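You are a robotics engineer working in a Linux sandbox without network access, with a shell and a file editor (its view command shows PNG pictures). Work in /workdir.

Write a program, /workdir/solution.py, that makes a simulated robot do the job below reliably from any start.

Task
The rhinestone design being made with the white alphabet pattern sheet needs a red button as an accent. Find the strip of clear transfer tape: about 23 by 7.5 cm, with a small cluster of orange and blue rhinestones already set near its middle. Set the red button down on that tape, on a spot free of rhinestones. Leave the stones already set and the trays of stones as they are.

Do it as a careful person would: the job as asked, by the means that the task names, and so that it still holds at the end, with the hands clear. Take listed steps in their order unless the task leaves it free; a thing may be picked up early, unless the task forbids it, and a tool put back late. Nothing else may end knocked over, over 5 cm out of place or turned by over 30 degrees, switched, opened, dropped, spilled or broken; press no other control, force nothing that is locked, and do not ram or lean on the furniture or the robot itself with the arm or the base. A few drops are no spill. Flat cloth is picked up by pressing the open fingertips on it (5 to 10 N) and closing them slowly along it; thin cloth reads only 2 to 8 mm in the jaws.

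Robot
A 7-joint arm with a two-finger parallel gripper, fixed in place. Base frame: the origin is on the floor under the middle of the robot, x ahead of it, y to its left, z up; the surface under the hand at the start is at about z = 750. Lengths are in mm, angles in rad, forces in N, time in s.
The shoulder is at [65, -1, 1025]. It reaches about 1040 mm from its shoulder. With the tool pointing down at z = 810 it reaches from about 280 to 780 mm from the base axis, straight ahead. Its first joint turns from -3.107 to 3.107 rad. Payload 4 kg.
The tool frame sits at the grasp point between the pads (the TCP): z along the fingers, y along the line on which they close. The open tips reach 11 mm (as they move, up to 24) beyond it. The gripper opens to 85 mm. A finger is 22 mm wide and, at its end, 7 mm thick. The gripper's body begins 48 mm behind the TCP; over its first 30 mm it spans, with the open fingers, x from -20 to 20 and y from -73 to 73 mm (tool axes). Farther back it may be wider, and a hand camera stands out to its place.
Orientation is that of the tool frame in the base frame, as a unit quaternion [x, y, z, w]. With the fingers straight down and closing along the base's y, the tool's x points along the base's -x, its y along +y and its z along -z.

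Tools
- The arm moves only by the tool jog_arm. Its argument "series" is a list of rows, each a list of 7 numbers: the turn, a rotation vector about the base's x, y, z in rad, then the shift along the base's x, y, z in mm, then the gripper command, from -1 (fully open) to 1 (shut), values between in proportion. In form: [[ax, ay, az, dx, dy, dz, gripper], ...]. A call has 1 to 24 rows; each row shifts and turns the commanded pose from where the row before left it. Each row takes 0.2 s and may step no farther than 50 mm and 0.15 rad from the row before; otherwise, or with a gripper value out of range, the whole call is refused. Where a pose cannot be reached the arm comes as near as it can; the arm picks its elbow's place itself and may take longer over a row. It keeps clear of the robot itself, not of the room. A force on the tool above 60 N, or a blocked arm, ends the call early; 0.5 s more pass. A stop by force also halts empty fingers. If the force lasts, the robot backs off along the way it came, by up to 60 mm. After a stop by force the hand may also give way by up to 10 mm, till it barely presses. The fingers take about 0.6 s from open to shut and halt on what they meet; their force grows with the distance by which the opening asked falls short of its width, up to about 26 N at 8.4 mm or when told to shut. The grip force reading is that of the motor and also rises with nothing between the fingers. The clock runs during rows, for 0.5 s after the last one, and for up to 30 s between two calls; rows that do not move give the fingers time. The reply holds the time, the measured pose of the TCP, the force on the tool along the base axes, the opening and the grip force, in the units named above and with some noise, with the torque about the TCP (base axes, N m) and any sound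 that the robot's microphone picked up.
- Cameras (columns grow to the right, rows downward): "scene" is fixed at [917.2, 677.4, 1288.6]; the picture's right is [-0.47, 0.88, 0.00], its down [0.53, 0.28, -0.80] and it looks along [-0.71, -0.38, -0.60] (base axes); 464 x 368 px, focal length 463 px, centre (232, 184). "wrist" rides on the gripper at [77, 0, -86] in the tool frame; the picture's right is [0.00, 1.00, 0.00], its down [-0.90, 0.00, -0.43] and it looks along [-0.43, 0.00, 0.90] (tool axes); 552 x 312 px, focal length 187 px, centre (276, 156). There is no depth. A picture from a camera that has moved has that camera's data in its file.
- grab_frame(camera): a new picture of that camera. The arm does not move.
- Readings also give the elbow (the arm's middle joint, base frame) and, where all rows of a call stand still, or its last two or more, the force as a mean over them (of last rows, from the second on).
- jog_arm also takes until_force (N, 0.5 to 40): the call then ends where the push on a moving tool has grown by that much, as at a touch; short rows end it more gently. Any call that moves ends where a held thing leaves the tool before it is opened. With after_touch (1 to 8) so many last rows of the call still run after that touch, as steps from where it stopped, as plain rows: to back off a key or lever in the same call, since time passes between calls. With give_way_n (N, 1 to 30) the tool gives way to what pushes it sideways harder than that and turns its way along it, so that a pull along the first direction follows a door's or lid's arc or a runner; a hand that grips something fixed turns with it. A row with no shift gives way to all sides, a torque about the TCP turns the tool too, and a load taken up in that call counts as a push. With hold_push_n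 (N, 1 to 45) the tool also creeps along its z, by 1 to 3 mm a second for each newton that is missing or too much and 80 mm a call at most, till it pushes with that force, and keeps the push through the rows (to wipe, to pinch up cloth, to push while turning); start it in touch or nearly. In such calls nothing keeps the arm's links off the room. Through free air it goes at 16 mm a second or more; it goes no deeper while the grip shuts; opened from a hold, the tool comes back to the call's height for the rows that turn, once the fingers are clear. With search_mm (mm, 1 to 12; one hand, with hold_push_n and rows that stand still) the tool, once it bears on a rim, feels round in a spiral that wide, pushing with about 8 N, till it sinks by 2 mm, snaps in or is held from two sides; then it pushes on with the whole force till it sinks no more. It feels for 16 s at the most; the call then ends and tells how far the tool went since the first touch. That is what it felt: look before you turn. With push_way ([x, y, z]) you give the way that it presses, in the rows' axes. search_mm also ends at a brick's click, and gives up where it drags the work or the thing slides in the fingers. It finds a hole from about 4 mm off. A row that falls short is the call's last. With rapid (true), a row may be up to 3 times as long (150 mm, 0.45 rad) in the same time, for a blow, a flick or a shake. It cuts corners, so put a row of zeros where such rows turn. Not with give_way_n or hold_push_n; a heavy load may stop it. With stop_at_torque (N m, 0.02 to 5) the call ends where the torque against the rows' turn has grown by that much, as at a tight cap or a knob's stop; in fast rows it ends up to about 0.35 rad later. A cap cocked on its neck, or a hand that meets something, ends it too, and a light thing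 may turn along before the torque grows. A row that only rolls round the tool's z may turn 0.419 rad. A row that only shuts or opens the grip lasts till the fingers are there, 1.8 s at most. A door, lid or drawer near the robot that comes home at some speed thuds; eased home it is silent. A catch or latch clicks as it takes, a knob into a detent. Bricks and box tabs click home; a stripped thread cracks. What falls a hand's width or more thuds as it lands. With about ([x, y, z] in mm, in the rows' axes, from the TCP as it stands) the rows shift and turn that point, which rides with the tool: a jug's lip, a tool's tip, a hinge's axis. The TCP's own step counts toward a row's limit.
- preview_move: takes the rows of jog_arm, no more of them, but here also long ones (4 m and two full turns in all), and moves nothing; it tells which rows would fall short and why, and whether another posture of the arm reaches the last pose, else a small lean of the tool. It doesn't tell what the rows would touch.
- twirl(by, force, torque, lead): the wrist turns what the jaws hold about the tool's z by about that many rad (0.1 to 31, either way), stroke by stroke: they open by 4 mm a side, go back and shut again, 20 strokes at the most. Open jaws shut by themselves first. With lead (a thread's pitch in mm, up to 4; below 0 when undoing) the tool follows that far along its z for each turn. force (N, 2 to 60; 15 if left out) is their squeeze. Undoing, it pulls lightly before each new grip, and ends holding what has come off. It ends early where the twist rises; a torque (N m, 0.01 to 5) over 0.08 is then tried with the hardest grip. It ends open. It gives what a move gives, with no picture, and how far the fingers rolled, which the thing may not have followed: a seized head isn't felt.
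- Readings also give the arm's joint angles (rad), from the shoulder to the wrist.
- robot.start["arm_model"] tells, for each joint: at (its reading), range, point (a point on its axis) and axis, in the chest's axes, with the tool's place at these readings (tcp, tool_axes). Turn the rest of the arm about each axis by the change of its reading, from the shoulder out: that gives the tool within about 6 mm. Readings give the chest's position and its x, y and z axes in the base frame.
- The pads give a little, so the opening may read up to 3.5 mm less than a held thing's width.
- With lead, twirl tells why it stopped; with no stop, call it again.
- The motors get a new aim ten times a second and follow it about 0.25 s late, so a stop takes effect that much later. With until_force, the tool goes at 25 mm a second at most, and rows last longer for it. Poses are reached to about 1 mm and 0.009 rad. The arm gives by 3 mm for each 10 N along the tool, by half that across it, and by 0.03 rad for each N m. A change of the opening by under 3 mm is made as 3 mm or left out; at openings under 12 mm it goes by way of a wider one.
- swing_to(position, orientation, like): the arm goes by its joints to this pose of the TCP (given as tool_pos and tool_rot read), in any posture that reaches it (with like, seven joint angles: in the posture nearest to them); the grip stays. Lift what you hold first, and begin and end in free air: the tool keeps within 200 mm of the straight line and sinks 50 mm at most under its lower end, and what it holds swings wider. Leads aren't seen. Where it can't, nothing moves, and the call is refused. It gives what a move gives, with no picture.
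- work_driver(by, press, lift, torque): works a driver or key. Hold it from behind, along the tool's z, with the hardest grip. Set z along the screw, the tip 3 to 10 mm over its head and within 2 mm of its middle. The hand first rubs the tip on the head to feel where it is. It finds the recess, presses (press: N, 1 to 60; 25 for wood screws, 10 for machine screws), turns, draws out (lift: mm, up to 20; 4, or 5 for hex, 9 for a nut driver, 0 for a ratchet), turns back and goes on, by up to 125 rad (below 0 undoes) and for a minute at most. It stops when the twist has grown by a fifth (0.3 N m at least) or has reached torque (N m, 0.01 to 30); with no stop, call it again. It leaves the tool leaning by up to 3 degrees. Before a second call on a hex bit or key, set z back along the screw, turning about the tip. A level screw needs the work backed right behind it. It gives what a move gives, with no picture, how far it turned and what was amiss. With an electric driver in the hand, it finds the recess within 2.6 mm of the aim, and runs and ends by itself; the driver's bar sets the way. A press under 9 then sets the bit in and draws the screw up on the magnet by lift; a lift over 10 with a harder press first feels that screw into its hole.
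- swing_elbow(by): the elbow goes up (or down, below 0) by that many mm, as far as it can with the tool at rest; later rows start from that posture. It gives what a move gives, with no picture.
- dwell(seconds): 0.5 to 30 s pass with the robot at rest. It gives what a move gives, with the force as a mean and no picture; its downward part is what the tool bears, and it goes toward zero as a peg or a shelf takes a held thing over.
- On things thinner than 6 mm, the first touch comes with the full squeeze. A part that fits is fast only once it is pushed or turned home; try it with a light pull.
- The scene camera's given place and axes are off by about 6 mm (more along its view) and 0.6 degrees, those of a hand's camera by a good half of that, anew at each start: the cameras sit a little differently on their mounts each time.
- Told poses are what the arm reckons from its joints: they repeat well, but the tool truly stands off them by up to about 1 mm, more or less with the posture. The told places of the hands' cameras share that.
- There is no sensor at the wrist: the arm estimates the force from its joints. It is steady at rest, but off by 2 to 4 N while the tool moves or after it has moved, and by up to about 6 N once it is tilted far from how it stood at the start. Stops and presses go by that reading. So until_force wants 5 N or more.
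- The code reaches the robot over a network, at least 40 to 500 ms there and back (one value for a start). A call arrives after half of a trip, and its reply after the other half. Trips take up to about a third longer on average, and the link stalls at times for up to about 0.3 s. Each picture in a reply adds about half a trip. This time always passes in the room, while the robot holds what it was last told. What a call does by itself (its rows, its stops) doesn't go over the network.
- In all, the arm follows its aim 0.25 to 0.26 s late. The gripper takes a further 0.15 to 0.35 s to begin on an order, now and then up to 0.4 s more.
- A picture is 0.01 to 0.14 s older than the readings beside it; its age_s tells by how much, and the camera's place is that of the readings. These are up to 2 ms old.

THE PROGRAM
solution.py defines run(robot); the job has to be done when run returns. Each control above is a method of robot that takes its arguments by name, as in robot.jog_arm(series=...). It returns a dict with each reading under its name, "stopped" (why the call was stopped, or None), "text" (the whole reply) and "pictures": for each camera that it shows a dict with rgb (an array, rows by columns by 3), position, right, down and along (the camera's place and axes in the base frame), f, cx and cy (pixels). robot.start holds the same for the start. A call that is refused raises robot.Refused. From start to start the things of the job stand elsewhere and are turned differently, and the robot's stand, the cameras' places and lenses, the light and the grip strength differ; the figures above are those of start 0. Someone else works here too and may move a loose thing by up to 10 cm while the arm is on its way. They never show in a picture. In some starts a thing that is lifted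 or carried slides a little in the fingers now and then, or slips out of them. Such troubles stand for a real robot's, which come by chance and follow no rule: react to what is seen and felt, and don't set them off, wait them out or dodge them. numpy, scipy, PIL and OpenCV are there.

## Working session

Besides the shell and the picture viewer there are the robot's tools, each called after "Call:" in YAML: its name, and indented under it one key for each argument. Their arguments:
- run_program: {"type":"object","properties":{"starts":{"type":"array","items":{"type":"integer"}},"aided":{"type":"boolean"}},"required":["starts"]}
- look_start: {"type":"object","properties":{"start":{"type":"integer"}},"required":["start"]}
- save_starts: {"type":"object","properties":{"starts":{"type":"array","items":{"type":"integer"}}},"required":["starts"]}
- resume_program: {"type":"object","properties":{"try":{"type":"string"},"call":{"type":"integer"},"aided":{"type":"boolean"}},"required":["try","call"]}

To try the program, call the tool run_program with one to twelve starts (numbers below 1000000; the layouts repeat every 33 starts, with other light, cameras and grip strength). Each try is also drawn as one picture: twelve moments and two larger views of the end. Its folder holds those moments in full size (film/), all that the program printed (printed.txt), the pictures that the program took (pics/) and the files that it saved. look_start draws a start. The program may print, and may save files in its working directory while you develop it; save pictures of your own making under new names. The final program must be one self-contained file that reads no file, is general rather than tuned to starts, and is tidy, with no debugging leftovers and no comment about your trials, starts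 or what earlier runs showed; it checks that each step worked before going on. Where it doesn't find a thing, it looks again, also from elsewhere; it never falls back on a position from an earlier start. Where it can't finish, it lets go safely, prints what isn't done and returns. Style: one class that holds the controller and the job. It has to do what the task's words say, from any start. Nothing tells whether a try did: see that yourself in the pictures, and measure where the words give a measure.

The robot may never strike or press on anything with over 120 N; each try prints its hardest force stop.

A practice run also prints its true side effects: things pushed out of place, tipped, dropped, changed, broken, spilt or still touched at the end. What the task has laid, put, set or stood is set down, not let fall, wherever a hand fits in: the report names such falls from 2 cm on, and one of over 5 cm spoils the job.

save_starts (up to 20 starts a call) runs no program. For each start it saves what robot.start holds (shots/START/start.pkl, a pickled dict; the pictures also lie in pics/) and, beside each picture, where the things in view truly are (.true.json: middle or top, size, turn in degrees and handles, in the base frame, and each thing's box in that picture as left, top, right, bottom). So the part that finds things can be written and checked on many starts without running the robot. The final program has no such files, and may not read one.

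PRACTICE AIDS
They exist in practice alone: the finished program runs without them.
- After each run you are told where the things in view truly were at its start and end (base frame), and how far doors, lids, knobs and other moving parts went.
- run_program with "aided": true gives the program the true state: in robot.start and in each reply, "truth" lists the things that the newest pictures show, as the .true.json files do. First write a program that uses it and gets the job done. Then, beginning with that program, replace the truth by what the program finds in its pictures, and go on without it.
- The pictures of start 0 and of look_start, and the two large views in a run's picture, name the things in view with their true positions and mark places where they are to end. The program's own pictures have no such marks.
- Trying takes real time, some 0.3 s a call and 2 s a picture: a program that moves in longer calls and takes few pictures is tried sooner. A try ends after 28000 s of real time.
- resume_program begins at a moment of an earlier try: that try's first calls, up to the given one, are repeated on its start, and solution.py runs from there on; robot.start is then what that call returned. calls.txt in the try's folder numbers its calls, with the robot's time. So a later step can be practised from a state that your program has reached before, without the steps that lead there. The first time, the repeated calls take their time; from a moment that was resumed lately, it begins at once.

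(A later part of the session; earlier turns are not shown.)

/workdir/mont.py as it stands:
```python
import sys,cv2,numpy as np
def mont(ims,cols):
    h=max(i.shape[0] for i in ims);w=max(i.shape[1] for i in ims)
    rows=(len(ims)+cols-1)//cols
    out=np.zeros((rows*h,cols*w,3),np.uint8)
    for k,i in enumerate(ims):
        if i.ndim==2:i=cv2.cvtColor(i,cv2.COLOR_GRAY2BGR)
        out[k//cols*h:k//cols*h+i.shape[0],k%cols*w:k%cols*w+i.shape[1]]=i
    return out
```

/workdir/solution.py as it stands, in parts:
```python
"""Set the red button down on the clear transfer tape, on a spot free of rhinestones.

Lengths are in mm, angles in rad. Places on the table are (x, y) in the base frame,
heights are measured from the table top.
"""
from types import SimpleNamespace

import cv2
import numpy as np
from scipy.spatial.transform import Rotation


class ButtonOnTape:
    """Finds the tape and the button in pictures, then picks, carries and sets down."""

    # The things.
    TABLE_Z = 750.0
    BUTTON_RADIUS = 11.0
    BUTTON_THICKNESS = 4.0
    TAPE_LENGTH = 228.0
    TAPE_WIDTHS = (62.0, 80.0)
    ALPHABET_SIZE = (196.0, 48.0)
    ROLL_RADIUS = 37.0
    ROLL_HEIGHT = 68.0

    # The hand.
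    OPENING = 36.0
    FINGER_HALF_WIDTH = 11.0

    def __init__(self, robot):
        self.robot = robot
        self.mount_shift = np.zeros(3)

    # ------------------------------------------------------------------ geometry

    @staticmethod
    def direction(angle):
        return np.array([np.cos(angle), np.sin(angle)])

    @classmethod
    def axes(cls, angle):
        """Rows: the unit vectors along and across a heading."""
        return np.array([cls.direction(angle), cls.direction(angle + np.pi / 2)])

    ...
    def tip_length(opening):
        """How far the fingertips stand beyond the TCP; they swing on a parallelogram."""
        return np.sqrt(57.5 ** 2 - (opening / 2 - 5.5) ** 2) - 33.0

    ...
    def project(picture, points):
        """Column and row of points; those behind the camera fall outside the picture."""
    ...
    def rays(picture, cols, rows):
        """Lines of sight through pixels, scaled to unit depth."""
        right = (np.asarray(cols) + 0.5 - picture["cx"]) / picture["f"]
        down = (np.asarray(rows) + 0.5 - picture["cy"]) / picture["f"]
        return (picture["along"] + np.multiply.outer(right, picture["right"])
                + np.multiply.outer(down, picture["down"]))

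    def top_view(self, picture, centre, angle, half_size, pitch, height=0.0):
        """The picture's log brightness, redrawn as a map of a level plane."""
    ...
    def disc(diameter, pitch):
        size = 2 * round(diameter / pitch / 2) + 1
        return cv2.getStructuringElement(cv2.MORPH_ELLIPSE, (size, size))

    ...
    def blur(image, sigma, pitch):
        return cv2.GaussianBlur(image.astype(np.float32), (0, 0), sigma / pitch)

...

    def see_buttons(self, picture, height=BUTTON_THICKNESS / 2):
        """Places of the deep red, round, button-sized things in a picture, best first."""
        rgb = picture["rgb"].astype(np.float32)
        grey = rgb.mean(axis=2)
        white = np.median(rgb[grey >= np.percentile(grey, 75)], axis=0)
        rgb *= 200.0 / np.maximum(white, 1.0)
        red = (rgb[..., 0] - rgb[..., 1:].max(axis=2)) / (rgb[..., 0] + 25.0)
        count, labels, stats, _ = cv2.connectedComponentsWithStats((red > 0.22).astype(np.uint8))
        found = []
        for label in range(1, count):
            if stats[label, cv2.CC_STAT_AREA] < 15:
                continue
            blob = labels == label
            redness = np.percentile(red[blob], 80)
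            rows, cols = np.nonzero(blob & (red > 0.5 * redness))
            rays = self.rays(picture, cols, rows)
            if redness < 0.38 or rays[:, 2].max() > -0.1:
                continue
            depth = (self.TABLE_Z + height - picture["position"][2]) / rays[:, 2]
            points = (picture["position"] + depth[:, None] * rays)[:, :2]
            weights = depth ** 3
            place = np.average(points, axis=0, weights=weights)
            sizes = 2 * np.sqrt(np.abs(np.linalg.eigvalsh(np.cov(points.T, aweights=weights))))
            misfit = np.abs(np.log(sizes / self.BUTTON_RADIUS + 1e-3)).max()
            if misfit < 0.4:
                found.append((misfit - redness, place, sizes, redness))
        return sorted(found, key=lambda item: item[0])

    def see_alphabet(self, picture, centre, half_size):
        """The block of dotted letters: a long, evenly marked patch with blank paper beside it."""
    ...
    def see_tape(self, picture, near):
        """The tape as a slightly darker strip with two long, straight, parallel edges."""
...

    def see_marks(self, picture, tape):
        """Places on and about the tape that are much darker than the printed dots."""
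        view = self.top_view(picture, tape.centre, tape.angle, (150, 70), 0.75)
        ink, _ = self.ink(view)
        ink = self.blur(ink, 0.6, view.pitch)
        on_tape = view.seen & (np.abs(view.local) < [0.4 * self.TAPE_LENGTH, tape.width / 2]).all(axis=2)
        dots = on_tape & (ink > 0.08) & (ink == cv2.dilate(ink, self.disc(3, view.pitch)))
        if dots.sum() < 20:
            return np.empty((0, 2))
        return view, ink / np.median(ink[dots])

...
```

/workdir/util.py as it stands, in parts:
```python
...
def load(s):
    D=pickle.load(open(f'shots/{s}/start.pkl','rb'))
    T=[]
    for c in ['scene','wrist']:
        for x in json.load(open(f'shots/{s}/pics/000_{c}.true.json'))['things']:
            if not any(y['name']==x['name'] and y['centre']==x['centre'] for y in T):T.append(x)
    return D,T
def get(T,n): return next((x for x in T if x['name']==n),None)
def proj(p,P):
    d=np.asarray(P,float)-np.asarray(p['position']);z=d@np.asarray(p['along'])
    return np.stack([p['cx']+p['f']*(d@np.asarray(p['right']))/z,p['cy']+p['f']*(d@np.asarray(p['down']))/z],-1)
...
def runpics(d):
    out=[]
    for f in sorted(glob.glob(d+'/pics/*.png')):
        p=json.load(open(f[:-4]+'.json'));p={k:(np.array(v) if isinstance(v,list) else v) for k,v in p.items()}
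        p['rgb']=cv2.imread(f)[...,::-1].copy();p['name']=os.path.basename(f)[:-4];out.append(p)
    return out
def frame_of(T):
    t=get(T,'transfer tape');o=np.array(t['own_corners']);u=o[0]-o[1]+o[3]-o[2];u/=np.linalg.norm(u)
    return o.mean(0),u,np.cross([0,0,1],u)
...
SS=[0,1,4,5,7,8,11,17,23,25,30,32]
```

View /workdir/v/a.png

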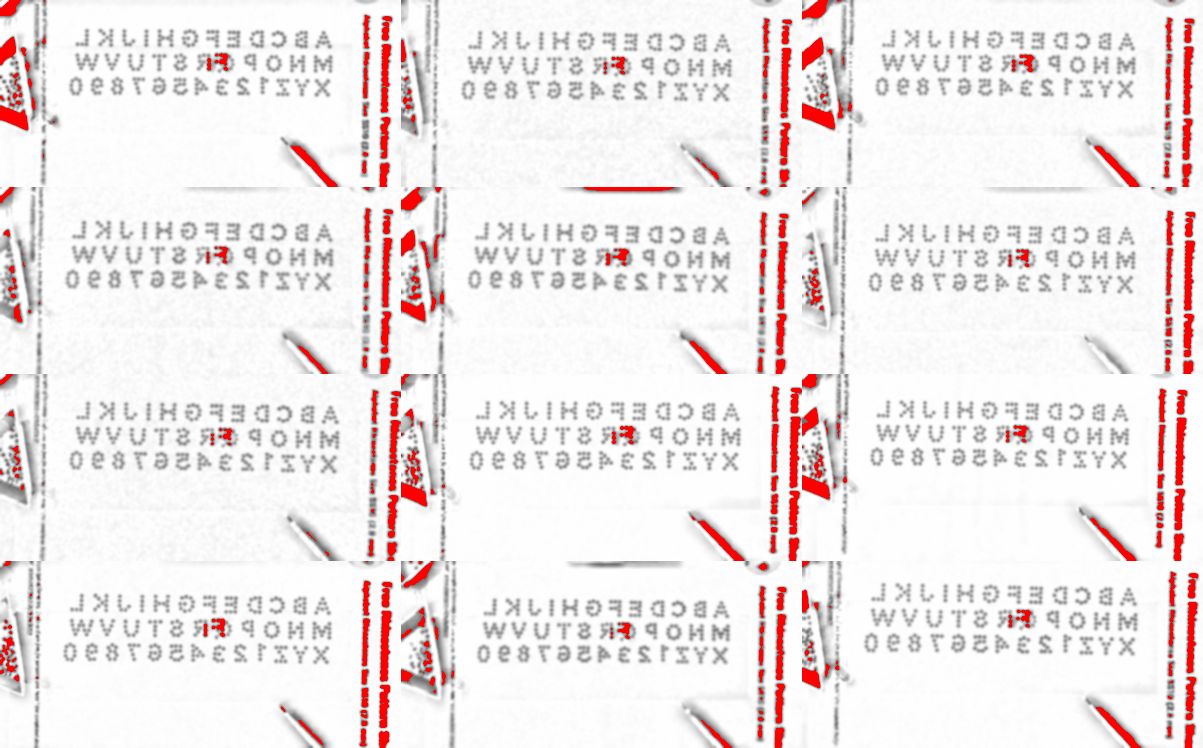

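```bash
cd /workdir; python3 - <<'E'
s=open('solution.py').read()
a=s.index("    # ------------------------------------------------------------------ geometry")
b=s.index("    def see_marks")
mid=s[a:b]
mid=mid.replace("found.append((misfit - redness, place, sizes, redness))\n        return sorted(found, key=lambda item: item[0])",
 "found.append((misfit - redness, place))\n        return [place for _, place in sorted(found, key=lambda item: item[0])]")
mid=mid.replace("def see_buttons(self, picture, height=BUTTON_THICKNESS / 2):","def see_buttons(self, picture, tolerance=0.4):")
mid=mid.replace("(self.TABLE_Z + height - picture[\"position\"][2]) / rays[:, 2]","(self.TABLE_Z + self.BUTTON_THICKNESS / 2 - picture[\"position\"][2]) / rays[:, 2]")
mid=mid.replace("if misfit < 0.4:","if misfit < tolerance:")
head='''"""Set the red button down on the clear transfer tape, on a spot free of rhinestones.

Lengths are in mm, angles in rad. A place is an (x, y) on the table in the base frame, a
height is measured from the table top. A pose is (x, y, z, yaw, lean) of the TCP: yaw is the
heading of the hand's camera side, and lean tips the fingers toward that heading.
"""
from types import SimpleNamespace

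import cv2
import numpy as np
from scipy.spatial import cKDTree
from scipy.spatial.transform import Rotation


class ButtonOnTape:
    """Finds the tape and the button in pictures, then picks, carries and sets down."""

    # The things.
    TABLE_Z = 750.0
    BUTTON_RADIUS = 11.0
    BUTTON_THICKNESS = 4.0
    TAPE_LENGTH = 228.0
    TAPE_WIDTHS = (62.0, 80.0)
    ALPHABET_SIZE = (196.0, 48.0)
    ROLL_RADIUS = 37.0
    ROLL_HEIGHT = 68.0

    # The hand.
    OPENING = 36.0
    RELEASE_OPENING = 30.0
    FINGER_HALF_WIDTH = 11.0
    FINGER_OUTLINE = 8.7        # where the fingertip's outline lies along the tool's x
    MAX_LEAN = 0.5

    # Heights of the fingertips.
    TRAVEL_HEIGHT = 110.0
    CARRY_HEIGHT = 35.0
    PINCH_HEIGHT = 0.6

    ATTEMPTS = 8

    def __init__(self, robot):
        self.robot = robot
        self.reading = start = robot.start
        joints = np.array(start["arm_model"]["point"]) + start["chest position"]
        self.shoulder = np.array([joints[0, 0], joints[0, 1], joints[1, 2]])
        self.reach = sum(np.linalg.norm(joints[i + 2] - joints[i]) for i in (1, 3)) - 8.0
        self.hand_length = np.linalg.norm(joints[5] - start["tool_pos"])
        self.take_measured_pose()
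        self.camera_mount = self.turn.inv().apply(
            start["pictures"]["wrist"]["position"] - self.aim[:3])
        self.mount_error = np.zeros(3)
        self.mount_contrast = 0.25
        self.grip = -1.0
        self.tape = self.button = self.roll = self.grasp = None

'''
tail='''    def see_marks(self, picture, tape, alphabet):
        """Places of stones and other things on and about the tape; print does not count."""
        view = self.top_view(picture, tape.centre, tape.angle, (150, 70), 0.75)
        ink = self.blur(self.ink(view)[0], 0.6, view.pitch)
        from_letters = np.abs((view.places - alphabet.centre) @ self.axes(alphabet.angle).T)
        printed = (from_letters < np.array(self.ALPHABET_SIZE) / 2 + [12, 8]).all(axis=2)
        dots = view.seen & printed & (ink > 0.08) & (ink == cv2.dilate(ink, self.disc(3, view.pitch)))
        if dots.sum() < 20:
            return np.empty((0, 2))
        limit = np.median(ink[dots]) * np.where(printed, 1.55, 0.6)
        return view.places[view.seen & (ink > limit)]

    def see_pattern(self, picture, tape):
        """The marks on the tape as a small map, and where that map is valid."""
        view = self.top_view(picture, tape.centre, tape.angle, (105, 55), 1.0)
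        ink, ground = self.ink(view)
        valid = cv2.erode((view.seen & (ground > -0.9)).astype(np.uint8), self.disc(8, 1.0)) > 0
        return self.blur(np.minimum(ink, 0.6), 1.5, 1.0), valid

    def tape_unmoved(self, picture):
        """Whether the marks on the tape still lie where they lay when it was found."""
        old, old_valid = self.tape.pattern
        new, new_valid = self.see_pattern(picture, self.tape)
        best = 0.0
        for shift in np.ndindex(15, 15):
            shift = np.array(shift) - 7
            both = old_valid & np.roll(new_valid, shift, axis=(0, 1))
            if both.sum() > 3000:
                best = max(best, np.corrcoef(old[both], np.roll(new, shift, axis=(0, 1))[both])[0, 1])
        print("match", round(best, 2))
        return best > 0.6

    def see_roll(self, picture, near):
        """The roll of tape, the one tall thing about: a dark core in a bright ring."""
        view = self.top_view(picture, near, 0.0, (280, 280), 2.0, self.ROLL_HEIGHT)
        span = np.arange(-17, 18) * view.pitch
        radius = np.hypot(*np.meshgrid(span, span))

        def share(mask, kernel):
            return cv2.filter2D(mask.astype(np.float32), -1, (kernel / kernel.sum()).astype(np.float32))

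        core, ring = radius < 16, (radius > 22) & (radius < 33)
        dark, bright = view.seen & (view.shade < -0.8), view.seen & (view.shade > -0.7)
        score = (share(dark, core) - 2 * share(bright, core)
                 + share(bright, ring) - 2 * share(dark, ring))
        peak = np.unravel_index(score.argmax(), score.shape)
        return view.places[peak] if score[peak] > 1.5 else None

    def see_clutter(self, picture, button):
        """Places round the button that differ from the bare table, with their weights."""
        view = self.top_view(picture, button, 0.0, (110, 110), 1.5)
        smooth = cv2.medianBlur(np.clip(200 + 80 * view.shade, 0, 255).astype(np.uint8), 31)
        contrast = np.abs(view.shade - (smooth - 200.0) / 80)
        _, labels, stats, _ = cv2.connectedComponentsWithStats((view.shade < -0.9).astype(np.uint8))
        floor = (labels > 0) & (stats[labels, cv2.CC_STAT_AREA] * view.pitch ** 2 > 3000)
        floor = cv2.dilate(floor.astype(np.uint8), self.disc(8, view.pitch)) > 0
        distance = np.linalg.norm(view.local, axis=2)
        things = (view.seen & ~floor & (contrast > 0.12)
                  & (distance > self.BUTTON_RADIUS + 6) & (distance < 65))
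        return view.places[things], np.minimum(contrast[things], 0.5) * view.pitch ** 2

    def calibrate_camera(self, picture):
        """Finds the open fingertips in a picture, which tells how the camera sits on the hand."""
        tool, turn = np.array(self.reading["tool_pos"]), Rotation.from_quat(self.reading["tool_rot"])
        half, tip = self.reading["gripper_width"] / 2, self.tip_length(self.OPENING)
        grey = picture["rgb"].astype(np.float32).mean(axis=2)
        grey /= np.percentile(grey, 90)
        shifts = np.stack(np.meshgrid(*[np.arange(-18, 18.1, 0.5)] * 2), axis=-1).reshape(-1, 1, 2)

        def brightness(points):
            pixels = np.column_stack(self.project(picture, tool + turn.apply(points)))
            spots = (pixels + shifts).astype(np.float32)
            return cv2.remap(grey, spots[..., 0], spots[..., 1], cv2.INTER_LINEAR).mean(axis=1)

        found, contrast = [], np.inf
        for side in (-1, 1):
            front = np.array([[self.FINGER_OUTLINE, side * (half + y), tip] for y in range(1, 7)])
            inner = np.array([[x, side * half, tip] for x in range(-7, 8, 2)])
            edges = np.array([brightness(line + out) - brightness(line - out)
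                              for line, out in ((front, [1, 0, 0]), (inner, [0, -side, 0]))])
            best = edges.sum(axis=0).argmax()
            found.append(shifts[best, 0])
            contrast = min(contrast, edges[:, best].min())
        if contrast < self.mount_contrast or (np.abs(found[0] - found[1]) > [7, 2]).any():
            return
        middle = np.array([self.FINGER_OUTLINE, 0, tip])
        pixel = np.array(self.project(picture, tool + turn.apply(middle))) + np.mean(found, axis=0)
        ray = turn.inv().apply(self.rays(picture, *pixel))
        camera = turn.inv().apply(picture["position"] - tool)
        self.mount_error = middle - (camera + ray * (tip - camera[2]) / ray[2])
        self.mount_contrast = contrast

    def look(self, camera="wrist"):
        """A new picture; the hand camera's place is corrected for its mount."""
        reply = self.robot.grab_frame(camera=camera)
        picture = dict(reply["pictures"][camera])
        if camera == "wrist":
            if abs(self.reading["gripper_width"] - self.OPENING) < 3:
                self.calibrate_camera(picture)
            picture["position"] = picture["position"] + self.turn.apply(self.mount_error)
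        return picture

    # --------------------------------------------------------------------- poses

    def bearing(self, place):
        """The heading from the arm's first joint to a place."""
        return np.arctan2(place[1] - self.shoulder[1], place[0] - self.shoulder[0])

    @staticmethod
    def wrap(angle):
        return (angle + np.pi) % (2 * np.pi) - np.pi

    @staticmethod
    def attitude(yaw, lean):
        return Rotation.from_euler("ZYX", [yaw, -lean, np.pi])

    def reachable(self, pose):
        wrist = pose[:3] - self.attitude(*pose[3:]).apply([0, 0, self.hand_length])
        return np.linalg.norm(wrist - self.shoulder) <= self.reach

    def camera_pose(self, place, height, yaw, lean):
        """The pose with the camera above a place, leaning more if it is far away."""
        for lean in np.arange(lean, 0.9, 0.03):
            camera = np.array([*place, self.TABLE_Z + height])
            pose = np.array([*(camera - self.attitude(yaw, lean).apply(self.camera_mount)), yaw, lean])
            if self.reachable(pose):
                return pose
        return None

    def pinch_pose(self, place, height, yaw, lean, opening=OPENING):
        """The pose with the pinch above a place and the fingers' lowest corner at a height.

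        Leaning fingers reach the button only near that corner, so the pinch moves toward it.
        """
        turn, tip = self.attitude(yaw, lean), self.tip_length(opening)
        pinch = turn.apply([-min(7.0, 50 * lean), 0, tip])
        corner = turn.apply([-self.FINGER_HALF_WIDTH, 0, tip])
        return np.array([*(place - pinch[:2]), self.TABLE_Z + height - corner[2], yaw, lean])

    def tip_height(self):
        """The measured height of the fingers' lowest corner."""
        corner = self.turn.apply(
            [-self.FINGER_HALF_WIDTH, 0, self.tip_length(self.reading["gripper_width"])])
        return self.reading["tool_pos"][2] + corner[2] - self.TABLE_Z

    def least_lean(self, place, yaw):
        """The least lean at which the fingers work at a place, or None."""
        for lean in np.arange(0, self.MAX_LEAN, 0.01):
            if self.reachable(self.pinch_pose(place, self.CARRY_HEIGHT, yaw, lean)):
                return lean
        return None

    def path(self, start, end, step):
        """Poses from one to another, round the base and within the last joint's range."""
        def polar(pose):
            bearing = self.bearing(pose)
            return np.array([np.linalg.norm(pose[:2] - self.shoulder[:2]), bearing, pose[2],
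                             self.wrap(pose[3] - bearing), pose[4]])

        first, last = polar(start), polar(end)
        roll = self.reading["joint angles"][6]
        if abs(first[3]) > 2.0 and first[3] * roll < -2.0:
            first[3] += 2 * np.pi * np.sign(roll)
        change = last - first
        length = np.linalg.norm(change[:3] * [1, max(first[0], last[0]), 1])
        turn = np.hypot(change[1] + change[3], change[4])
        count = int(max(length / step, turn / 0.13)) + 1
        return [np.array([*(self.shoulder[:2] + radius * self.direction(bearing)), z, bearing + yaw, lean])
                for radius, bearing, z, yaw, lean in np.linspace(first, last, count + 1)[1:]]

    def roll_clearance(self, pose):
        """The gap between the hand, which widens from its tips up, and the roll of tape."""
        if self.roll is None:
            return np.inf
        tip = self.tip_length(self.OPENING)
        hand = [[x * (12 + 0.12 * up), y * (25 + 0.47 * up), tip - up]
                for up in range(0, 101, 10) for x in (-1, 1) for y in np.linspace(-1, 1, 7)]
        points = pose[:3] + self.attitude(*pose[3:]).apply(hand)
        low = points[points[:, 2] < self.TABLE_Z + self.ROLL_HEIGHT + 8]
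        return np.linalg.norm(low[:, :2] - self.roll, axis=1).min(initial=np.inf) - self.ROLL_RADIUS

    # -------------------------------------------------------------------- motion

    def take_measured_pose(self):
        self.turn = Rotation.from_quat(self.reading["tool_rot"])
        yaw, pitch, _ = self.turn.as_euler("ZYX")
        self.aim = np.array([*self.reading["tool_pos"], yaw, -pitch])

    def move(self, pose, step=40.0, **options):
        """Moves to a pose. False if the move was stopped or fell short."""
        rows = []
        for waypoint in self.path(self.aim, pose, step) + [pose]:
            turn = self.attitude(*waypoint[3:])
            row = [*(turn * self.turn.inv()).as_rotvec(), *(waypoint - self.aim)[:3], self.grip]
            rows.append([float(value) for value in row])
            self.aim, self.turn = np.array(waypoint), turn
        for first in range(0, len(rows), 24):
            self.reading = self.robot.jog_arm(series=rows[first:first + 24], **options)
            if self.reading["stopped"]:
                print("stopped", self.reading["stopped"], self.reading["tool_pos"])
                break
        if self.reading["stopped"] or np.linalg.norm(self.aim[:3] - self.reading["tool_pos"]) > 6:
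            if options:
                self.aim[2] = self.reading["tool_pos"][2]
            else:
                print("short", self.aim, self.reading["tool_pos"])
                self.take_measured_pose()
            return False
        return True

    def shift_height(self, by, step=10.0, **options):
        return self.move(self.aim + [0, 0, by, 0, 0], step, **options)

    def rise(self):
        """Goes straight up to the travel height, leaning as much as the reach asks."""
        missing = self.TRAVEL_HEIGHT - self.tip_height()
        if missing > 3:
            pose = self.aim + [0, 0, missing, 0, 0]
            while not self.reachable(pose) and pose[4] < 0.9:
                pose[4] += 0.01
            self.move(pose, 25.0)

    def travel(self, pose):
        """Goes to a pose over the top of the things on the table."""
        self.rise()
        above = pose.copy()
        above[2] = max(pose[2], self.TABLE_Z + self.TRAVEL_HEIGHT + self.tip_length(self.OPENING))
        while not self.reachable(above) and above[4] < 0.9:
            above[4] += 0.01
        return self.move(above) and (above[2] == pose[2] or self.move(pose, 25.0))

    def set_opening(self, width):
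        self.grip = 1 - 2 * width / 85.0
        self.reading = self.robot.jog_arm(series=[[0.0] * 6 + [self.grip]] * 2)

    def touch_down(self, expected):
        """Lowers the hand till it meets something. Gives the fingers' height there, or None."""
        previous = np.inf
        for _ in range(5):
            if self.shift_height(expected - 6 - self.tip_height(), 1.0, until_force=6):
                return None
            height = self.tip_height()
            if height < expected + 1.5 or height > previous - 0.5:
                return height
            previous = height
        return None

    def holding(self):
        return self.grip == 1 and 16 < self.reading["gripper_width"] < 26

    # ----------------------------------------------------------------- searching

    def sweep(self):
        """Places from which to look over the table, the nearest first."""
        here = self.bearing(self.aim)
        for bearing in sorted(np.radians(np.arange(-70, 111, 30)), key=lambda b: abs(b - here)):
            for radius in (480, 700):
                yield self.shoulder[:2] + radius * self.direction(bearing)

    def overview(self, place):
        """A picture from high above a place, or None if the arm does not get there."""
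        pose = self.camera_pose(place, 280, self.bearing(place), 0.25)
        return self.look() if pose is not None and self.travel(pose) else None

    def inspect_tape(self, alphabet):
        """Looks closely, from several sides if need be, for the tape over an alphabet."""
        for height, along, lean in ((180, 0, 0.15), (215, 40, 0.3), (180, -40, 0.0), (250, 0, 0.45)):
            bearing = self.bearing(alphabet.centre)
            yaw = bearing + self.wrap(2 * (alphabet.angle + np.pi / 2 - bearing)) / 2
            offset = along * self.direction(alphabet.angle) + height * (0.15 - lean) * self.direction(yaw)
            pose = self.camera_pose(alphabet.centre + offset, height, yaw, lean)
            if pose is None or not self.travel(pose):
                continue
            picture = self.look()
            alphabet = self.see_alphabet(picture, alphabet.centre, 200)
            if alphabet.score < 0.3:
                return False
            tape = self.see_tape(picture, alphabet)
            tape.marks = self.see_marks(picture, tape, alphabet)
            stones = (np.abs(self.on_tape(tape.marks, tape)) < [45, tape.width / 2]).all(axis=1)
            print("tape", round(alphabet.score, 2), round(tape.score, 2), tape.centre.round(), round(np.degrees(tape.angle), 1), tape.width, stones.sum())
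            if tape.score > 0.4 and 20 < stones.sum() < 900:
                tape.pattern, tape.viewpoint = self.see_pattern(picture, tape), pose
                self.tape = tape
                return True
        return False

    def find_tape(self):
        """Finds the alphabet from afar and the tape on it from near by."""
        def pictures():
            yield self.look("scene") if self.tape else self.robot.start["pictures"]["scene"]
            yield self.look()
            for place in self.sweep():
                yield self.overview(place)

        for picture in filter(None, pictures()):
            alphabet = self.see_alphabet(picture, self.shoulder[:2] + [250, 150], 780)
            if alphabet.score > 0.45 and self.inspect_tape(alphabet):
                return
        raise RuntimeError("the transfer tape was not found")

    def find_button(self):
        """Finds the button, and gives a picture from straight above it."""
        def guesses():
            if self.button is not None:
                yield self.button
            yield from self.see_buttons(self.look("scene"))
            yield self.tape.centre
            yield from self.sweep()

        for place in guesses():
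            for _ in range(3):
                picture = self.overview(place)
                buttons = self.see_buttons(picture) if picture else []
                if not buttons:
                    break
                self.button = buttons[0]
                if np.linalg.norm(self.button - place) < 35:
                    return picture
                place = self.button
        raise RuntimeError("the red button was not found")

    # ------------------------------------------------------------------ planning

    def on_tape(self, places, tape):
        """Places in the tape's own axes, from its middle."""
        return (places - tape.centre) @ self.axes(tape.angle).T

    def choose_spot(self):
        """A spot on the tape's middle line with room for the fingers, near the button's side."""
        local = np.stack(np.meshgrid(np.arange(-76, 77, 2), np.arange(-6, 7, 2)), axis=-1).reshape(-1, 2)
        spots = self.tape.centre + local @ self.axes(self.tape.angle)
        room = cKDTree(self.tape.marks).query(spots)[0]
        merit = (np.minimum(room, 33) - 0.3 * np.abs(local[:, 1]) - 0.08 * np.abs(local[:, 0])
                 - 0.06 * np.linalg.norm(spots - self.button, axis=1))
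        for index in np.argsort(-merit):
            if room[index] > 26 and self.least_lean(spots[index], self.bearing(spots[index])) is not None:
                return spots[index]
        raise RuntimeError("no free spot on the tape is within reach")

    def choose_grasp(self, picture, spot):
        """The yaw and lean that keep the hand clear of the button's neighbours."""
        roll = self.see_roll(picture, self.button)
        self.roll = self.roll if roll is None else roll
        places, weights = self.see_clutter(picture, self.button)
        lean_at_spot = self.least_lean(spot, self.bearing(spot))
        options = []
        for twist in np.radians(np.arange(-90, 91, 10)):
            yaw = self.bearing(self.button) + twist
            lean = self.least_lean(self.button, yaw)
            if lean is None:
                continue
            lean = max(lean, lean_at_spot)
            gap = self.roll_clearance(self.pinch_pose(self.button, 0, yaw, lean))
            outside = np.abs((places - self.button) @ self.axes(yaw).T) - [13, 30]
            crowding = (weights * np.exp(-np.linalg.norm(np.maximum(outside, 0), axis=1) / 4)).sum()
            if gap > 2:
                cost = twist ** 2 + 12 * lean + 0.5 * crowding + 0.02 * max(25 - gap, 0) ** 2
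                options.append((cost, yaw, lean, twist, gap, crowding))
        if not options:
            raise RuntimeError("the button lies where the hand cannot take it")
        print("grasp", self.button.round(1), np.round(min(options), 2), "roll", self.roll, "mount", self.mount_error.round(1), round(self.mount_contrast, 2))
        _, yaw, lean, *_ = min(options)
        return SimpleNamespace(yaw=yaw, lean=lean, table=0.0)

    # ------------------------------------------------------------------- the job

    def pick_up(self):
        """Comes down over the button under the camera's watch and pinches it by its rim."""
        def pose(height):
            return self.pinch_pose(self.button, height, self.grasp.yaw, self.grasp.lean)

        for height, go in ((self.CARRY_HEIGHT, self.travel), (12.0, self.move)):
            if not go(pose(height)):
                return False
            buttons = self.see_buttons(self.look(), 0.25)
            if not buttons:
                return False
            drift, self.button = np.linalg.norm(buttons[0] - self.button), buttons[0]
            print("hover", height, self.button.round(1))
            if drift > 12:
                return False
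        if not self.move(pose(7.0), 3.0):
            return False
        table = self.touch_down(0.0)
        print("table", table)
        if table is None or table > self.BUTTON_THICKNESS - 1.2:
            return False
        self.grasp.table = table
        growth = self.tip_length(2 * self.BUTTON_RADIUS) - self.tip_length(self.OPENING)
        for _ in range(4):
            error = table + self.PINCH_HEIGHT + growth - self.tip_height()
            if abs(error) < 0.35:
                break
            self.shift_height(error, 1.0)
        self.set_opening(0)
        print("pinched", self.reading["gripper_width"], round(self.tip_height() - table, 2))
        return self.holding() and self.shift_height(self.CARRY_HEIGHT, 8.0) and self.holding()

    def carry(self, place, yaw):
        """Carries the button to above a place, low unless the roll is in the way."""
        goal = self.pinch_pose(place, self.CARRY_HEIGHT, yaw, self.grasp.lean)
        least_gap = min(8.0, self.roll_clearance(self.aim) - 1)
        blocked = any(self.roll_clearance(pose) < least_gap for pose in self.path(self.aim, goal, 10.0))
        arrived = self.travel(goal) if blocked else self.move(goal, 20.0)
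        return arrived and self.holding()

    def set_down(self):
        """Lowers the button till it bears, then lets go and draws back."""
        expected = self.grasp.table + self.PINCH_HEIGHT
        if not self.shift_height(expected + 8 - self.tip_height(), 6.0) or not self.holding():
            return False
        height = self.touch_down(expected)
        print("set", height, self.reading["gripper_width"])
        if height is None or not self.holding():
            return False
        self.let_go()
        return True

    def let_go(self):
        self.set_opening(self.RELEASE_OPENING)
        self.shift_height(20.0, 5.0)
        self.set_opening(self.OPENING)

    def put_back(self):
        """Leaves the hand empty and open; a button still held goes back to where it lay."""
        if self.holding():
            self.carry(self.button, self.grasp.yaw)
            if self.holding() and not self.set_down() and self.holding():
                self.touch_down(self.grasp.table)
                self.let_go()
        if self.grip == 1:
            self.let_go()
        self.rise()

    def placed_well(self):
        """Whether the button is seen to lie wholly on the tape and clear of the stones."""
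        self.travel(self.tape.viewpoint)
        picture = self.look()
        if not self.tape_unmoved(picture):
            self.find_tape()
            picture = self.look()
        buttons = self.see_buttons(picture, 0.25)
        if not buttons:
            return False
        self.button = buttons[0]
        margin = (np.array([self.TAPE_LENGTH, self.tape.width]) / 2 - self.BUTTON_RADIUS
                  - np.abs(self.on_tape(self.button, self.tape)))
        distances = np.linalg.norm(self.tape.marks - self.button, axis=1)
        print("end", self.on_tape(self.button, self.tape).round(1), distances.min())
        return margin.min() > 4 and distances.min() > self.BUTTON_RADIUS + 3

    def attempt(self):
        """One go at the whole transfer, with a check after each step."""
        picture = self.find_button()
        spot = self.choose_spot()
        self.grasp = self.choose_grasp(picture, spot)
        if not self.pick_up() or not self.carry(spot, self.bearing(spot)):
            return False
        if not self.tape_unmoved(self.look()):
            self.put_back()
            self.find_tape()
            return False
        if not self.set_down():
            return False
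        self.button = spot
        return self.placed_well()

    def run(self):
        problem = "the button could not be set down on the tape"
        try:
            self.set_opening(self.OPENING)
            scene = self.robot.start["pictures"]["scene"]
            self.button = next(iter(self.see_buttons(scene)), None)
            if self.button is not None:
                self.roll = self.see_roll(scene, self.button)
            self.find_tape()
            for _ in range(self.ATTEMPTS):
                if self.attempt():
                    self.rise()
                    print("Done: the red button lies on the tape, clear of the rhinestones.")
                    return
                self.put_back()
        except (RuntimeError, self.robot.Refused) as error:
            problem = error
            self.put_back()
        print(f"Not done: {problem}.")


def run(robot):
    ButtonOnTape(robot).run()
'''
open('solution.py','w').write(head+mid+tail)
E
cat >> util.py <<'E'
from types import SimpleNamespace as NS
def job(D):
    import solution
    return solution.ButtonOnTape(NS(start=D))
E
cat > t4.py <<'E'
from util import *
def rollpos(T):
    c,u,v=frame_of(T);return (c+347.1*u-92.2*v)[:2]
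for s in range(33):
    D,T=load(s);J=job(D);b=np.array(get(T,'button')['centre'][:2]);r=rollpos(T)
    P=[D['pictures']['scene'],D['pictures']['wrist']]+([p for p in runpics(f'runs/004_start{s}')[2:]] if s in SS else [])
    o=[]
    for p in P:
        q=J.see_roll(p,b);uv=proj(p,[*r,818]);vis=0<uv[0]<p['rgb'].shape[1] and 0<uv[1]<p['rgb'].shape[0]
        o.append(('v' if vis else '-') if q is None else str(round(np.linalg.norm(q-r))))
    print(s,' '.join(o),end=' | ')
print(J.camera_mount,J.reach,J.hand_length,J.shoulder,J.aim)
E
python3 t4.py
```

```text
0 13 - - 13 - - 363 - - v v v | 1 2 6 - 2 - - - - - 3 3 5 | 2 - 13 | 3 4 - | 4 - v - - - - - - - 4 - - | 5 - - - 455 - - - - - 5 - - | 6 - v | 7 7 1 - v - - - - - 10 - - | 8 13 2 - 13 - - - - - 6 v - | 9 12 - | 10 7 - | 11 13 - - 17 - - - - - 8 v - | 12 7 5 | 13 6 v | 14 - v | 15 3 4 | 16 20 2 | 17 3 5 - 3 - - - - - - v v | 18 - 4 | 19 4 - | 20 - 2 | 21 15 v | 22 12 3 | 23 3 v - 3 - - - - - 10 - - | 24 - v | 25 - v - - - - - - - - - - | 26 17 1 | 27 20 2 | 28 7 v | 29 12 v | 30 v - - v - - - - - v - - | 31 9 6 | 32 - 264 - - - - 367 - - v - - | [ 76.8010182    0.51819796 -85.8989818 ] 727.2553827809429 309.4000161603099 [5.9900e+01 2.0000e-01 1.0247e+03] [3.31900000e+02 3.08800000e+02 9.65000000e+02 3.13959266e+00
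 1.99999600e-06]
```

```bash
cd /workdir; python3 - <<'E'
s=open('solution.py').read()
s=s.replace('''        reply = self.robot.grab_frame(camera=camera)
''','''        reply = self.robot.grab_frame(camera=camera)
        if self.tape is None and camera == "wrist": print(list(reply))
''')
open('solution.py','w').write(s)
E
```

```text
(no output)
```

Call:
run_program:
  starts: [0,11,27]

```text
start 0: the program ran to its end; ended at 153 s after 104 calls; force stops 0; side effects: none; picture: runs/005_start0/film.png
truly, at the start (base frame, mm): button middle [604.0, 414.0, 752.0], turned -63.0 degrees; transfer tape middle [341.0, 488.0, 750.0], its own corners [[455.0, 518.0, 750.0], [229.0, 525.0, 750.0], [227.0, 457.0, 750.0], [453.0, 450.0, 750.0]], 100% lying open; tray of green stones middle [198.0, 505.0, 755.0], turned 67.0 degrees; tray of purple stones middle [188.0, 586.0, 755.0], turned 131.0 degrees; pattern sheet middle [350.0, 500.0, 750.0], its own corners [[503.0, 598.0, 750.0], [207.0, 612.0, 750.0], [197.0, 402.0, 750.0], [494.0, 388.0, 750.0]], 100% lying open; tray of orange stones middle [276.0, 642.0, 755.0], turned -46.0 degrees; tray of blue stones middle [353.0, 591.0, 756.0], turned 89.0 degrees; yellow sorting tray middle [105.0, 731.0, 755.0], turned -160.0 degrees; squeegee middle [-25.0, 715.0, 756.0], turned -102.0 degrees; wax picker middle [443.0, 399.0, 753.0], turned 131.0 degrees
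truly, at the end (base frame, mm): button middle [310.0, 478.0, 752.0], turned -72.0 degrees; transfer tape middle [334.0, 476.0, 750.0], its own corners [[450.0, 498.0, 750.0], [225.0, 521.0, 750.0], [218.0, 453.0, 750.0], [443.0, 430.0, 750.0]], 100% lying open; pattern sheet middle [345.0, 488.0, 750.0], its own corners [[505.0, 575.0, 750.0], [210.0, 610.0, 750.0], [185.0, 401.0, 750.0], [480.0, 367.0, 750.0]], 100% lying open; wax picker middle [431.0, 381.0, 753.0], turned 129.0 degrees; tray of green stones middle [194.0, 505.0, 755.0], turned 63.0 degrees; tray of blue stones middle [355.0, 580.0, 756.0], turned 85.0 degrees; tray of purple stones middle [189.0, 585.0, 755.0], turned 129.0 degrees; tray of orange stones middle [276.0, 642.0, 755.0], turned -46.0 degrees; button middle [560.0, 652.0, 752.0], turned 180.0 degrees; roll of transfer tape middle [685.0, 385.0, 784.0], turned 180.0 degrees; yellow sorting tray middle [105.0, 731.0, 755.0], turned -160.0 degrees
truly, parts that move: tweezer leg turns from 0 (shut) to 4 (open) degrees: -0 at the start, -0 to -0 on the way, -0 at the end
0.4200436098425371
pinched 22.1 1.15
match 0.9
stopped stopped in row 2: the held thing left the tool; the commanded pose is now the measured one [390.8, 485.8, 782.2]
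stopped stopped in row 9: the force on the tool changed by as much as was asked; the commanded pose now lies on the row's line, as far along as the tool got [391.5, 486.2, 777.8]
stopped stopped in row 6: the force on the tool changed by as much as was asked; the commanded pose now lies on the row's line, as far along as the tool got [390.9, 486.2, 777.8]
set 3.563647914983221 0.0
grasp [370.7 499.5] [ 15.35  -0.38   0.    -1.4  276.82  26.8 ] roll [684.1317216  383.53817446] mount [-2.8 -1.5 -0. ] 0.65
hover 35.0 [369.7 499.2]
hover 12.0 [369.8 499.1]
stopped stopped in row 11: the force on the tool changed by as much as was asked; the commanded pose now lies on the row's line, as far along as the tool got [369.9, 498.8, 774.4]
table 1.2751391983908889
pinched 0.0 2.19
grasp [363.2 477.4] [ 12.61   2.4    0.     1.4  256.72  21.32] roll [684.1317216  383.53817446] mount [-2.8 -1.5 -0. ] 0.65
hover 35.0 [362.3 477.6]
hover 12.0 [362.1 477.3]
stopped stopped in row 11: the force on the tool changed by as much as was asked; the commanded pose now lies on the row's line, as far along as the tool got [362.8, 477.5, 774.4]
table 1.2751391983908889
pinched 21.6 0.27
match 0.36
set None 21.6
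stopped stopped in row 6: the force on the tool changed by as much as was asked; the commanded pose now lies on the row's line, as far along as the tool got [362.6, 477.7, 775.7]
tape 0.79 0.43 [335. 475.] 174.0 68.25 151
grasp [363.1 477.1] [ 14.16   2.4    0.     1.4  256.7   24.41] roll [684.1317216  383.53817446] mount [-2.8 -1.2 -0. ] 0.66
hover 35.0 [361.9 477.9]
hover 12.0 [362.  477.7]
stopped stopped in row 12: the force on the tool changed by as much as was asked; the commanded pose now lies on the row's line, as far along as the tool got [363.0, 477.7, 774.7]
stopped stopped in row 5: the force on the tool changed by as much as was asked; the commanded pose now lies on the row's line, as far along as the tool got [362.9, 477.7, 774.7]
table 1.6314036202082889
pinched 21.6 0.11
match 0.88
stopped stopped in row 14: the force on the tool changed by as much as was asked; the commanded pose now lies on the row's line, as far along as the tool got [309.5, 477.1, 775.8]
set 1.5447818971929337 21.6
match 0.97
end [24.8 -0.4] 32.75109564436333
Done: the red button lies on the tape, clear of the rhinestones.

start 11: the program ran to its end; ended at 327 s after 217 calls; force stops 0; side effects: none; picture: runs/005_start11/film.png
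truly, at the start (base frame, mm): button middle [520.0, 600.0, 752.0], turned 180.0 degrees; transfer tape middle [291.0, 638.0, 750.0], its own corners [[405.0, 668.0, 750.0], [179.0, 675.0, 750.0], [177.0, 607.0, 750.0], [403.0, 600.0, 750.0]], 100% lying open; tray of green stones middle [148.0, 656.0, 755.0], turned 67.0 degrees; wax picker middle [393.0, 549.0, 753.0], turned 131.0 degrees; pattern sheet middle [300.0, 650.0, 750.0], its own corners [[453.0, 748.0, 750.0], [156.0, 762.0, 750.0], [147.0, 552.0, 750.0], [444.0, 538.0, 750.0]], 100% lying open; tray of purple stones middle [138.0, 736.0, 755.0], turned 131.0 degrees; tray of blue stones middle [303.0, 742.0, 756.0], turned 89.0 degrees; tray of orange stones middle [226.0, 792.0, 755.0], turned -46.0 degrees
truly, at the end (base frame, mm): button middle [524.0, 604.0, 752.0], turned -178.0 degrees; transfer tape middle [291.0, 638.0, 750.0], its own corners [[405.0, 668.0, 750.0], [179.0, 675.0, 750.0], [177.0, 607.0, 750.0], [403.0, 600.0, 750.0]], 100% lying open; pattern sheet middle [300.0, 650.0, 750.0], its own corners [[453.0, 748.0, 750.0], [156.0, 762.0, 750.0], [147.0, 552.0, 750.0], [444.0, 538.0, 750.0]], 100% lying open; wax picker middle [393.0, 549.0, 753.0], turned 131.0 degrees; tray of blue stones middle [303.0, 742.0, 756.0], turned 89.0 degrees; tray of green stones middle [148.0, 656.0, 755.0], turned 67.0 degrees; tray of purple stones middle [138.0, 736.0, 755.0], turned 131.0 degrees; button middle [510.0, 700.0, 752.0], turned 180.0 degrees; roll of transfer tape middle [635.0, 535.0, 784.0], turned -180.0 degrees; pink sorting tray middle [646.0, 647.0, 755.0], turned -85.0 degrees; stone brush middle [620.0, 822.0, 755.0], turned -88.0 degrees; pot lid middle [713.0,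 585.0, 772.0], turned -180.0 degrees
02. ]
stopped stopped in row 13: the force on the tool changed by as much as was asked; the commanded pose now lies on the row's line, as far along as the tool got [527.3, 605.7, 775.1]
table 0.6354004846589305
pinched 21.6 0.04
match 0.45
stopped stopped in row 15: the force on the tool changed by as much as was asked; the commanded pose now lies on the row's line, as far along as the tool got [527.5, 606.7, 776.4]
set 0.7733223937041203 21.6
tape 0.85 0.57 [291. 640.] 177.8 69.0 68
grasp [524.5 603.8] [ 2.94  0.92  0.15  0.   39.47  2.28] roll [638.45333351 531.80289777] mount [ 0.6 -2.7  0. ] 0.56
hover 35.0 [523.  603.2]
hover 12.0 [522.3 602.9]
stopped stopped in row 12: the force on the tool changed by as much as was asked; the commanded pose now lies on the row's line, as far along as the tool got [525.8, 607.6, 774.7]
table 0.23540048465883956
pinched 21.6 0.64
match 0.6
stopped stopped in row 16: the force on the tool changed by as much as was asked; the commanded pose now lies on the row's line, as far along as the tool got [526.0, 607.8, 776.3]
set 0.6553649238227308 21.2
tape 0.85 0.57 [291. 639.] 177.8 69.75 69
grasp [524.8 604.3] [ 2.59  0.92  0.15  0.   37.97  1.57] roll [636.75009003 532.25627275] mount [ 0.6 -2.7  0. ] 0.56
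hover 35.0 [523.3 603.6]
hover 12.0 [522.9 603.2]
stopped stopped in row 13: the force on the tool changed by as much as was asked; the commanded pose now lies on the row's line, as far along as the tool got [526.7, 608.1, 774.6]
table 0.169197062701528
pinched 21.2 0.79
match 0.29
stopped stopped in row 15: the force on the tool changed by as much as was asked; the commanded pose now lies on the row's line, as far along as the tool got [527.1, 608.7, 776.5]
set 0.8553649238227763 21.2
tape 0.87 0.57 [292. 640.] 177.8 69.0 87
grasp [525.7 604.4] [ 2.62  0.91  0.15  0.   37.95  1.65] roll [637.74340902 532.41168558] mount [ 0.6 -2.7  0. ] 0.56
hover 35.0 [523.8 604. ]
hover 12.0 [523.6 604.1]
stopped stopped in row 13: the force on the tool changed by as much as was asked; the commanded pose now lies on the row's line, as far along as the tool got [527.1, 608.4, 774.7]
table 0.26919706270155075
pinched 21.6 0.6
match 0.31
stopped stopped in row 14: the force on the tool changed by as much as was asked; the commanded pose now lies on the row's line, as far along as the tool got [527.9, 609.2, 776.5]
set 0.873322393704143 21.6
tape 0.84 0.57 [292. 640.] 177.8 69.0 64
Not done: the button could not be set down on the tape.

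start 27: the program ran to its end; ended at 85 s after 53 calls; force stops 0; side effects: none; picture: runs/005_start27/film.png
truly, at the start (base frame, mm): button middle [509.0, 475.0, 752.0], turned 47.0 degrees; transfer tape middle [241.0, 588.0, 750.0], its own corners [[355.0, 618.0, 750.0], [129.0, 625.0, 750.0], [127.0, 557.0, 750.0], [353.0, 550.0, 750.0]], 100% lying open; roll of transfer tape middle [585.0, 485.0, 784.0], turned 180.0 degrees; pot lid middle [663.0, 468.0, 772.0], turned 180.0 degrees; wax picker middle [343.0, 499.0, 753.0], turned 131.0 degrees; pot lid middle [663.0, 535.0, 772.0], turned 180.0 degrees
truly, at the end (base frame, mm): button middle [509.0, 475.0, 752.0], turned 47.0 degrees; transfer tape middle [241.0, 588.0, 750.0], its own corners [[355.0, 618.0, 750.0], [129.0, 625.0, 750.0], [127.0, 557.0, 750.0], [353.0, 550.0, 750.0]], 100% lying open; roll of transfer tape middle [585.0, 485.0, 784.0], turned 180.0 degrees; pot lid middle [663.0, 468.0, 772.0], turned 180.0 degrees; pink sorting tray middle [596.0, 597.0, 755.0], turned -85.0 degrees; wax picker middle [343.0, 499.0, 753.0], turned 131.0 degrees; button middle [508.0, 650.0, 752.0], turned 180.0 degrees; stone brush middle [570.0, 772.0, 755.0], turned -88.0 degrees; pattern sheet middle [250.0, 600.0, 750.0], its own corners [[403.0, 698.0, 750.0], [107.0, 712.0, 750.0], [97.0, 502.0, 750.0], [394.0, 488.0, 750.0]], 100% lying open; tweezers middle [508.0, 805.0, 754.0], turned 180.0 degrees; tweezer leg middle [503.0, 797.0, 754.0], turned to -0.0 degrees (shut 0.0, open 4.0); tray of blue stones middle [253.0, 691.0, 756.0], turned 89.0 degrees
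truly, parts that move: tweezer leg turns from 0 (shut) to 4 (open) degrees: -0 at the start, -0 to -0 on the way, -0 at the end
['stopped', 'text', 'taken', 'pictures']
tape 0.67 0.57 [241. 588.] -1.5 69.0 84
grasp [509.  474.1] [ 1.6   0.29  0.   -0.52 16.94  0.06] roll [582.9947759  484.13553978] mount [ 3.6 -1.2 -0. ] 0.46
grasp [509.3 475.3] [ 1.23  0.12  0.   -0.7  19.02  0.05] roll [585.27191331 483.2710157 ] mount [ 4.7 -1.9  0. ] 0.51
grasp [509.  475.4] [ 1.78  0.12  0.   -0.7  17.03  0.05] roll [582.96443827 483.388309  ] mount [ 4.4 -1.6  0. ] 0.53
grasp [509.6 475.2] [ 1.78  0.12  0.   -0.7  17.03  0.05] roll [583.58555866 483.19257675] mount [ 4.4 -1.6  0. ] 0.53
grasp [508.7 475.6] [ 1.78  0.12  0.   -0.7  17.03  0.05] roll [582.67339815 483.60960074] mount [ 4.2 -2.1  0. ] 0.54
grasp [508.9 475.2] [ 1.23  0.12  0.   -0.7  19.02  0.05] roll [584.90692933 483.22060151] mount [ 4.2 -2.1  0. ] 0.54
grasp [509.  475.2] [ 1.3   0.12  0.   -0.7  19.02  0.19] roll [584.97244271 483.21561508] mount [ 4.2 -2.1  0. ] 0.54
grasp [508.7 475.3] [ 1.78  0.12  0.   -0.7  17.03  0.05] roll [582.66190775 483.31678327] mount [ 4.2 -2.1  0. ] 0.54
Not done: the button could not be set down on the tape.
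```

```bash
cd /workdir; head -12 runs/005_start0/printed.txt | cut -c1-150; head -8 runs/005_start11/printed.txt | cut -c1-150; python3 -c "
from util import *
P=[p for p in runpics('runs/005_start0') if 'wrist' in p['name']];print([p['name'][:3] for p in P])
ims=[p['rgb'][...,::-1] for p in P[1:13]]
P=[p for p in runpics('runs/005_start11') if 'wrist' in p['name']];ims+=[P[i]['rgb'][...,::-1] for i in (1,4,5)]
P=[p for p in runpics('runs/005_start27') if 'wrist' in p['name']];ims+=[P[i]['rgb'][...,::-1] for i in (1,2,3)]
cv2.imwrite('v/a.png',mont(ims,3))
"
```

```text
['stopped', 'text', 'taken', 'pictures']
tape 0.75 0.64 [341. 488.] -1.5 67.5 108
grasp [604.1 413.5] [ 5.000e-01 -5.000e-02  0.000e+00 -7.000e-01  2.433e+01  1.000e-02] roll [684.1317216  383.53817446] mount [-3.2 -1.3  0. ] 0.63
hover 35.0 [603.6 413.3]
hover 12.0 [603.8 413.3]
stopped stopped in row 12: the force on the tool changed by as much as was asked; the commanded pose now lies on the row's line, as far along as the t
table 0.4200436098425371
pinched 22.1 1.15
match 0.9
stopped stopped in row 2: the held thing left the tool; the commanded pose is now the measured one [390.8, 485.8, 782.2]
stopped stopped in row 9: the force on the tool changed by as much as was asked; the commanded pose now lies on the row's line, as far along as the to
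stopped stopped in row 6: the force on the tool changed by as much as was asked; the commanded pose now lies on the row's line, as far along as the to
['stopped', 'text', 'taken', 'pictures']
tape 0.85 0.61 [292. 640.] 177.8 69.0 85
grasp [522.3 601. ] [ 1.68  0.92  0.14  0.   36.94  0.  ] roll [636.29243448 533.0143446 ] mount [ 0.6 -2.7  0. ] 0.56
hover 35.0 [520.3 600.6]
hover 12.0 [520.3 600.2]
stopped stopped in row 14: the force on the tool changed by as much as was asked; the commanded pose now lies on the row's line, as far along as the t
table 0.21089704940709453
pinched 21.6 0.74
['000', '005', '009', '012', '014', '024', '036', '038', '042', '044', '060', '064', '066', '078', '093', '097', '101', '103', '115', '125']
```

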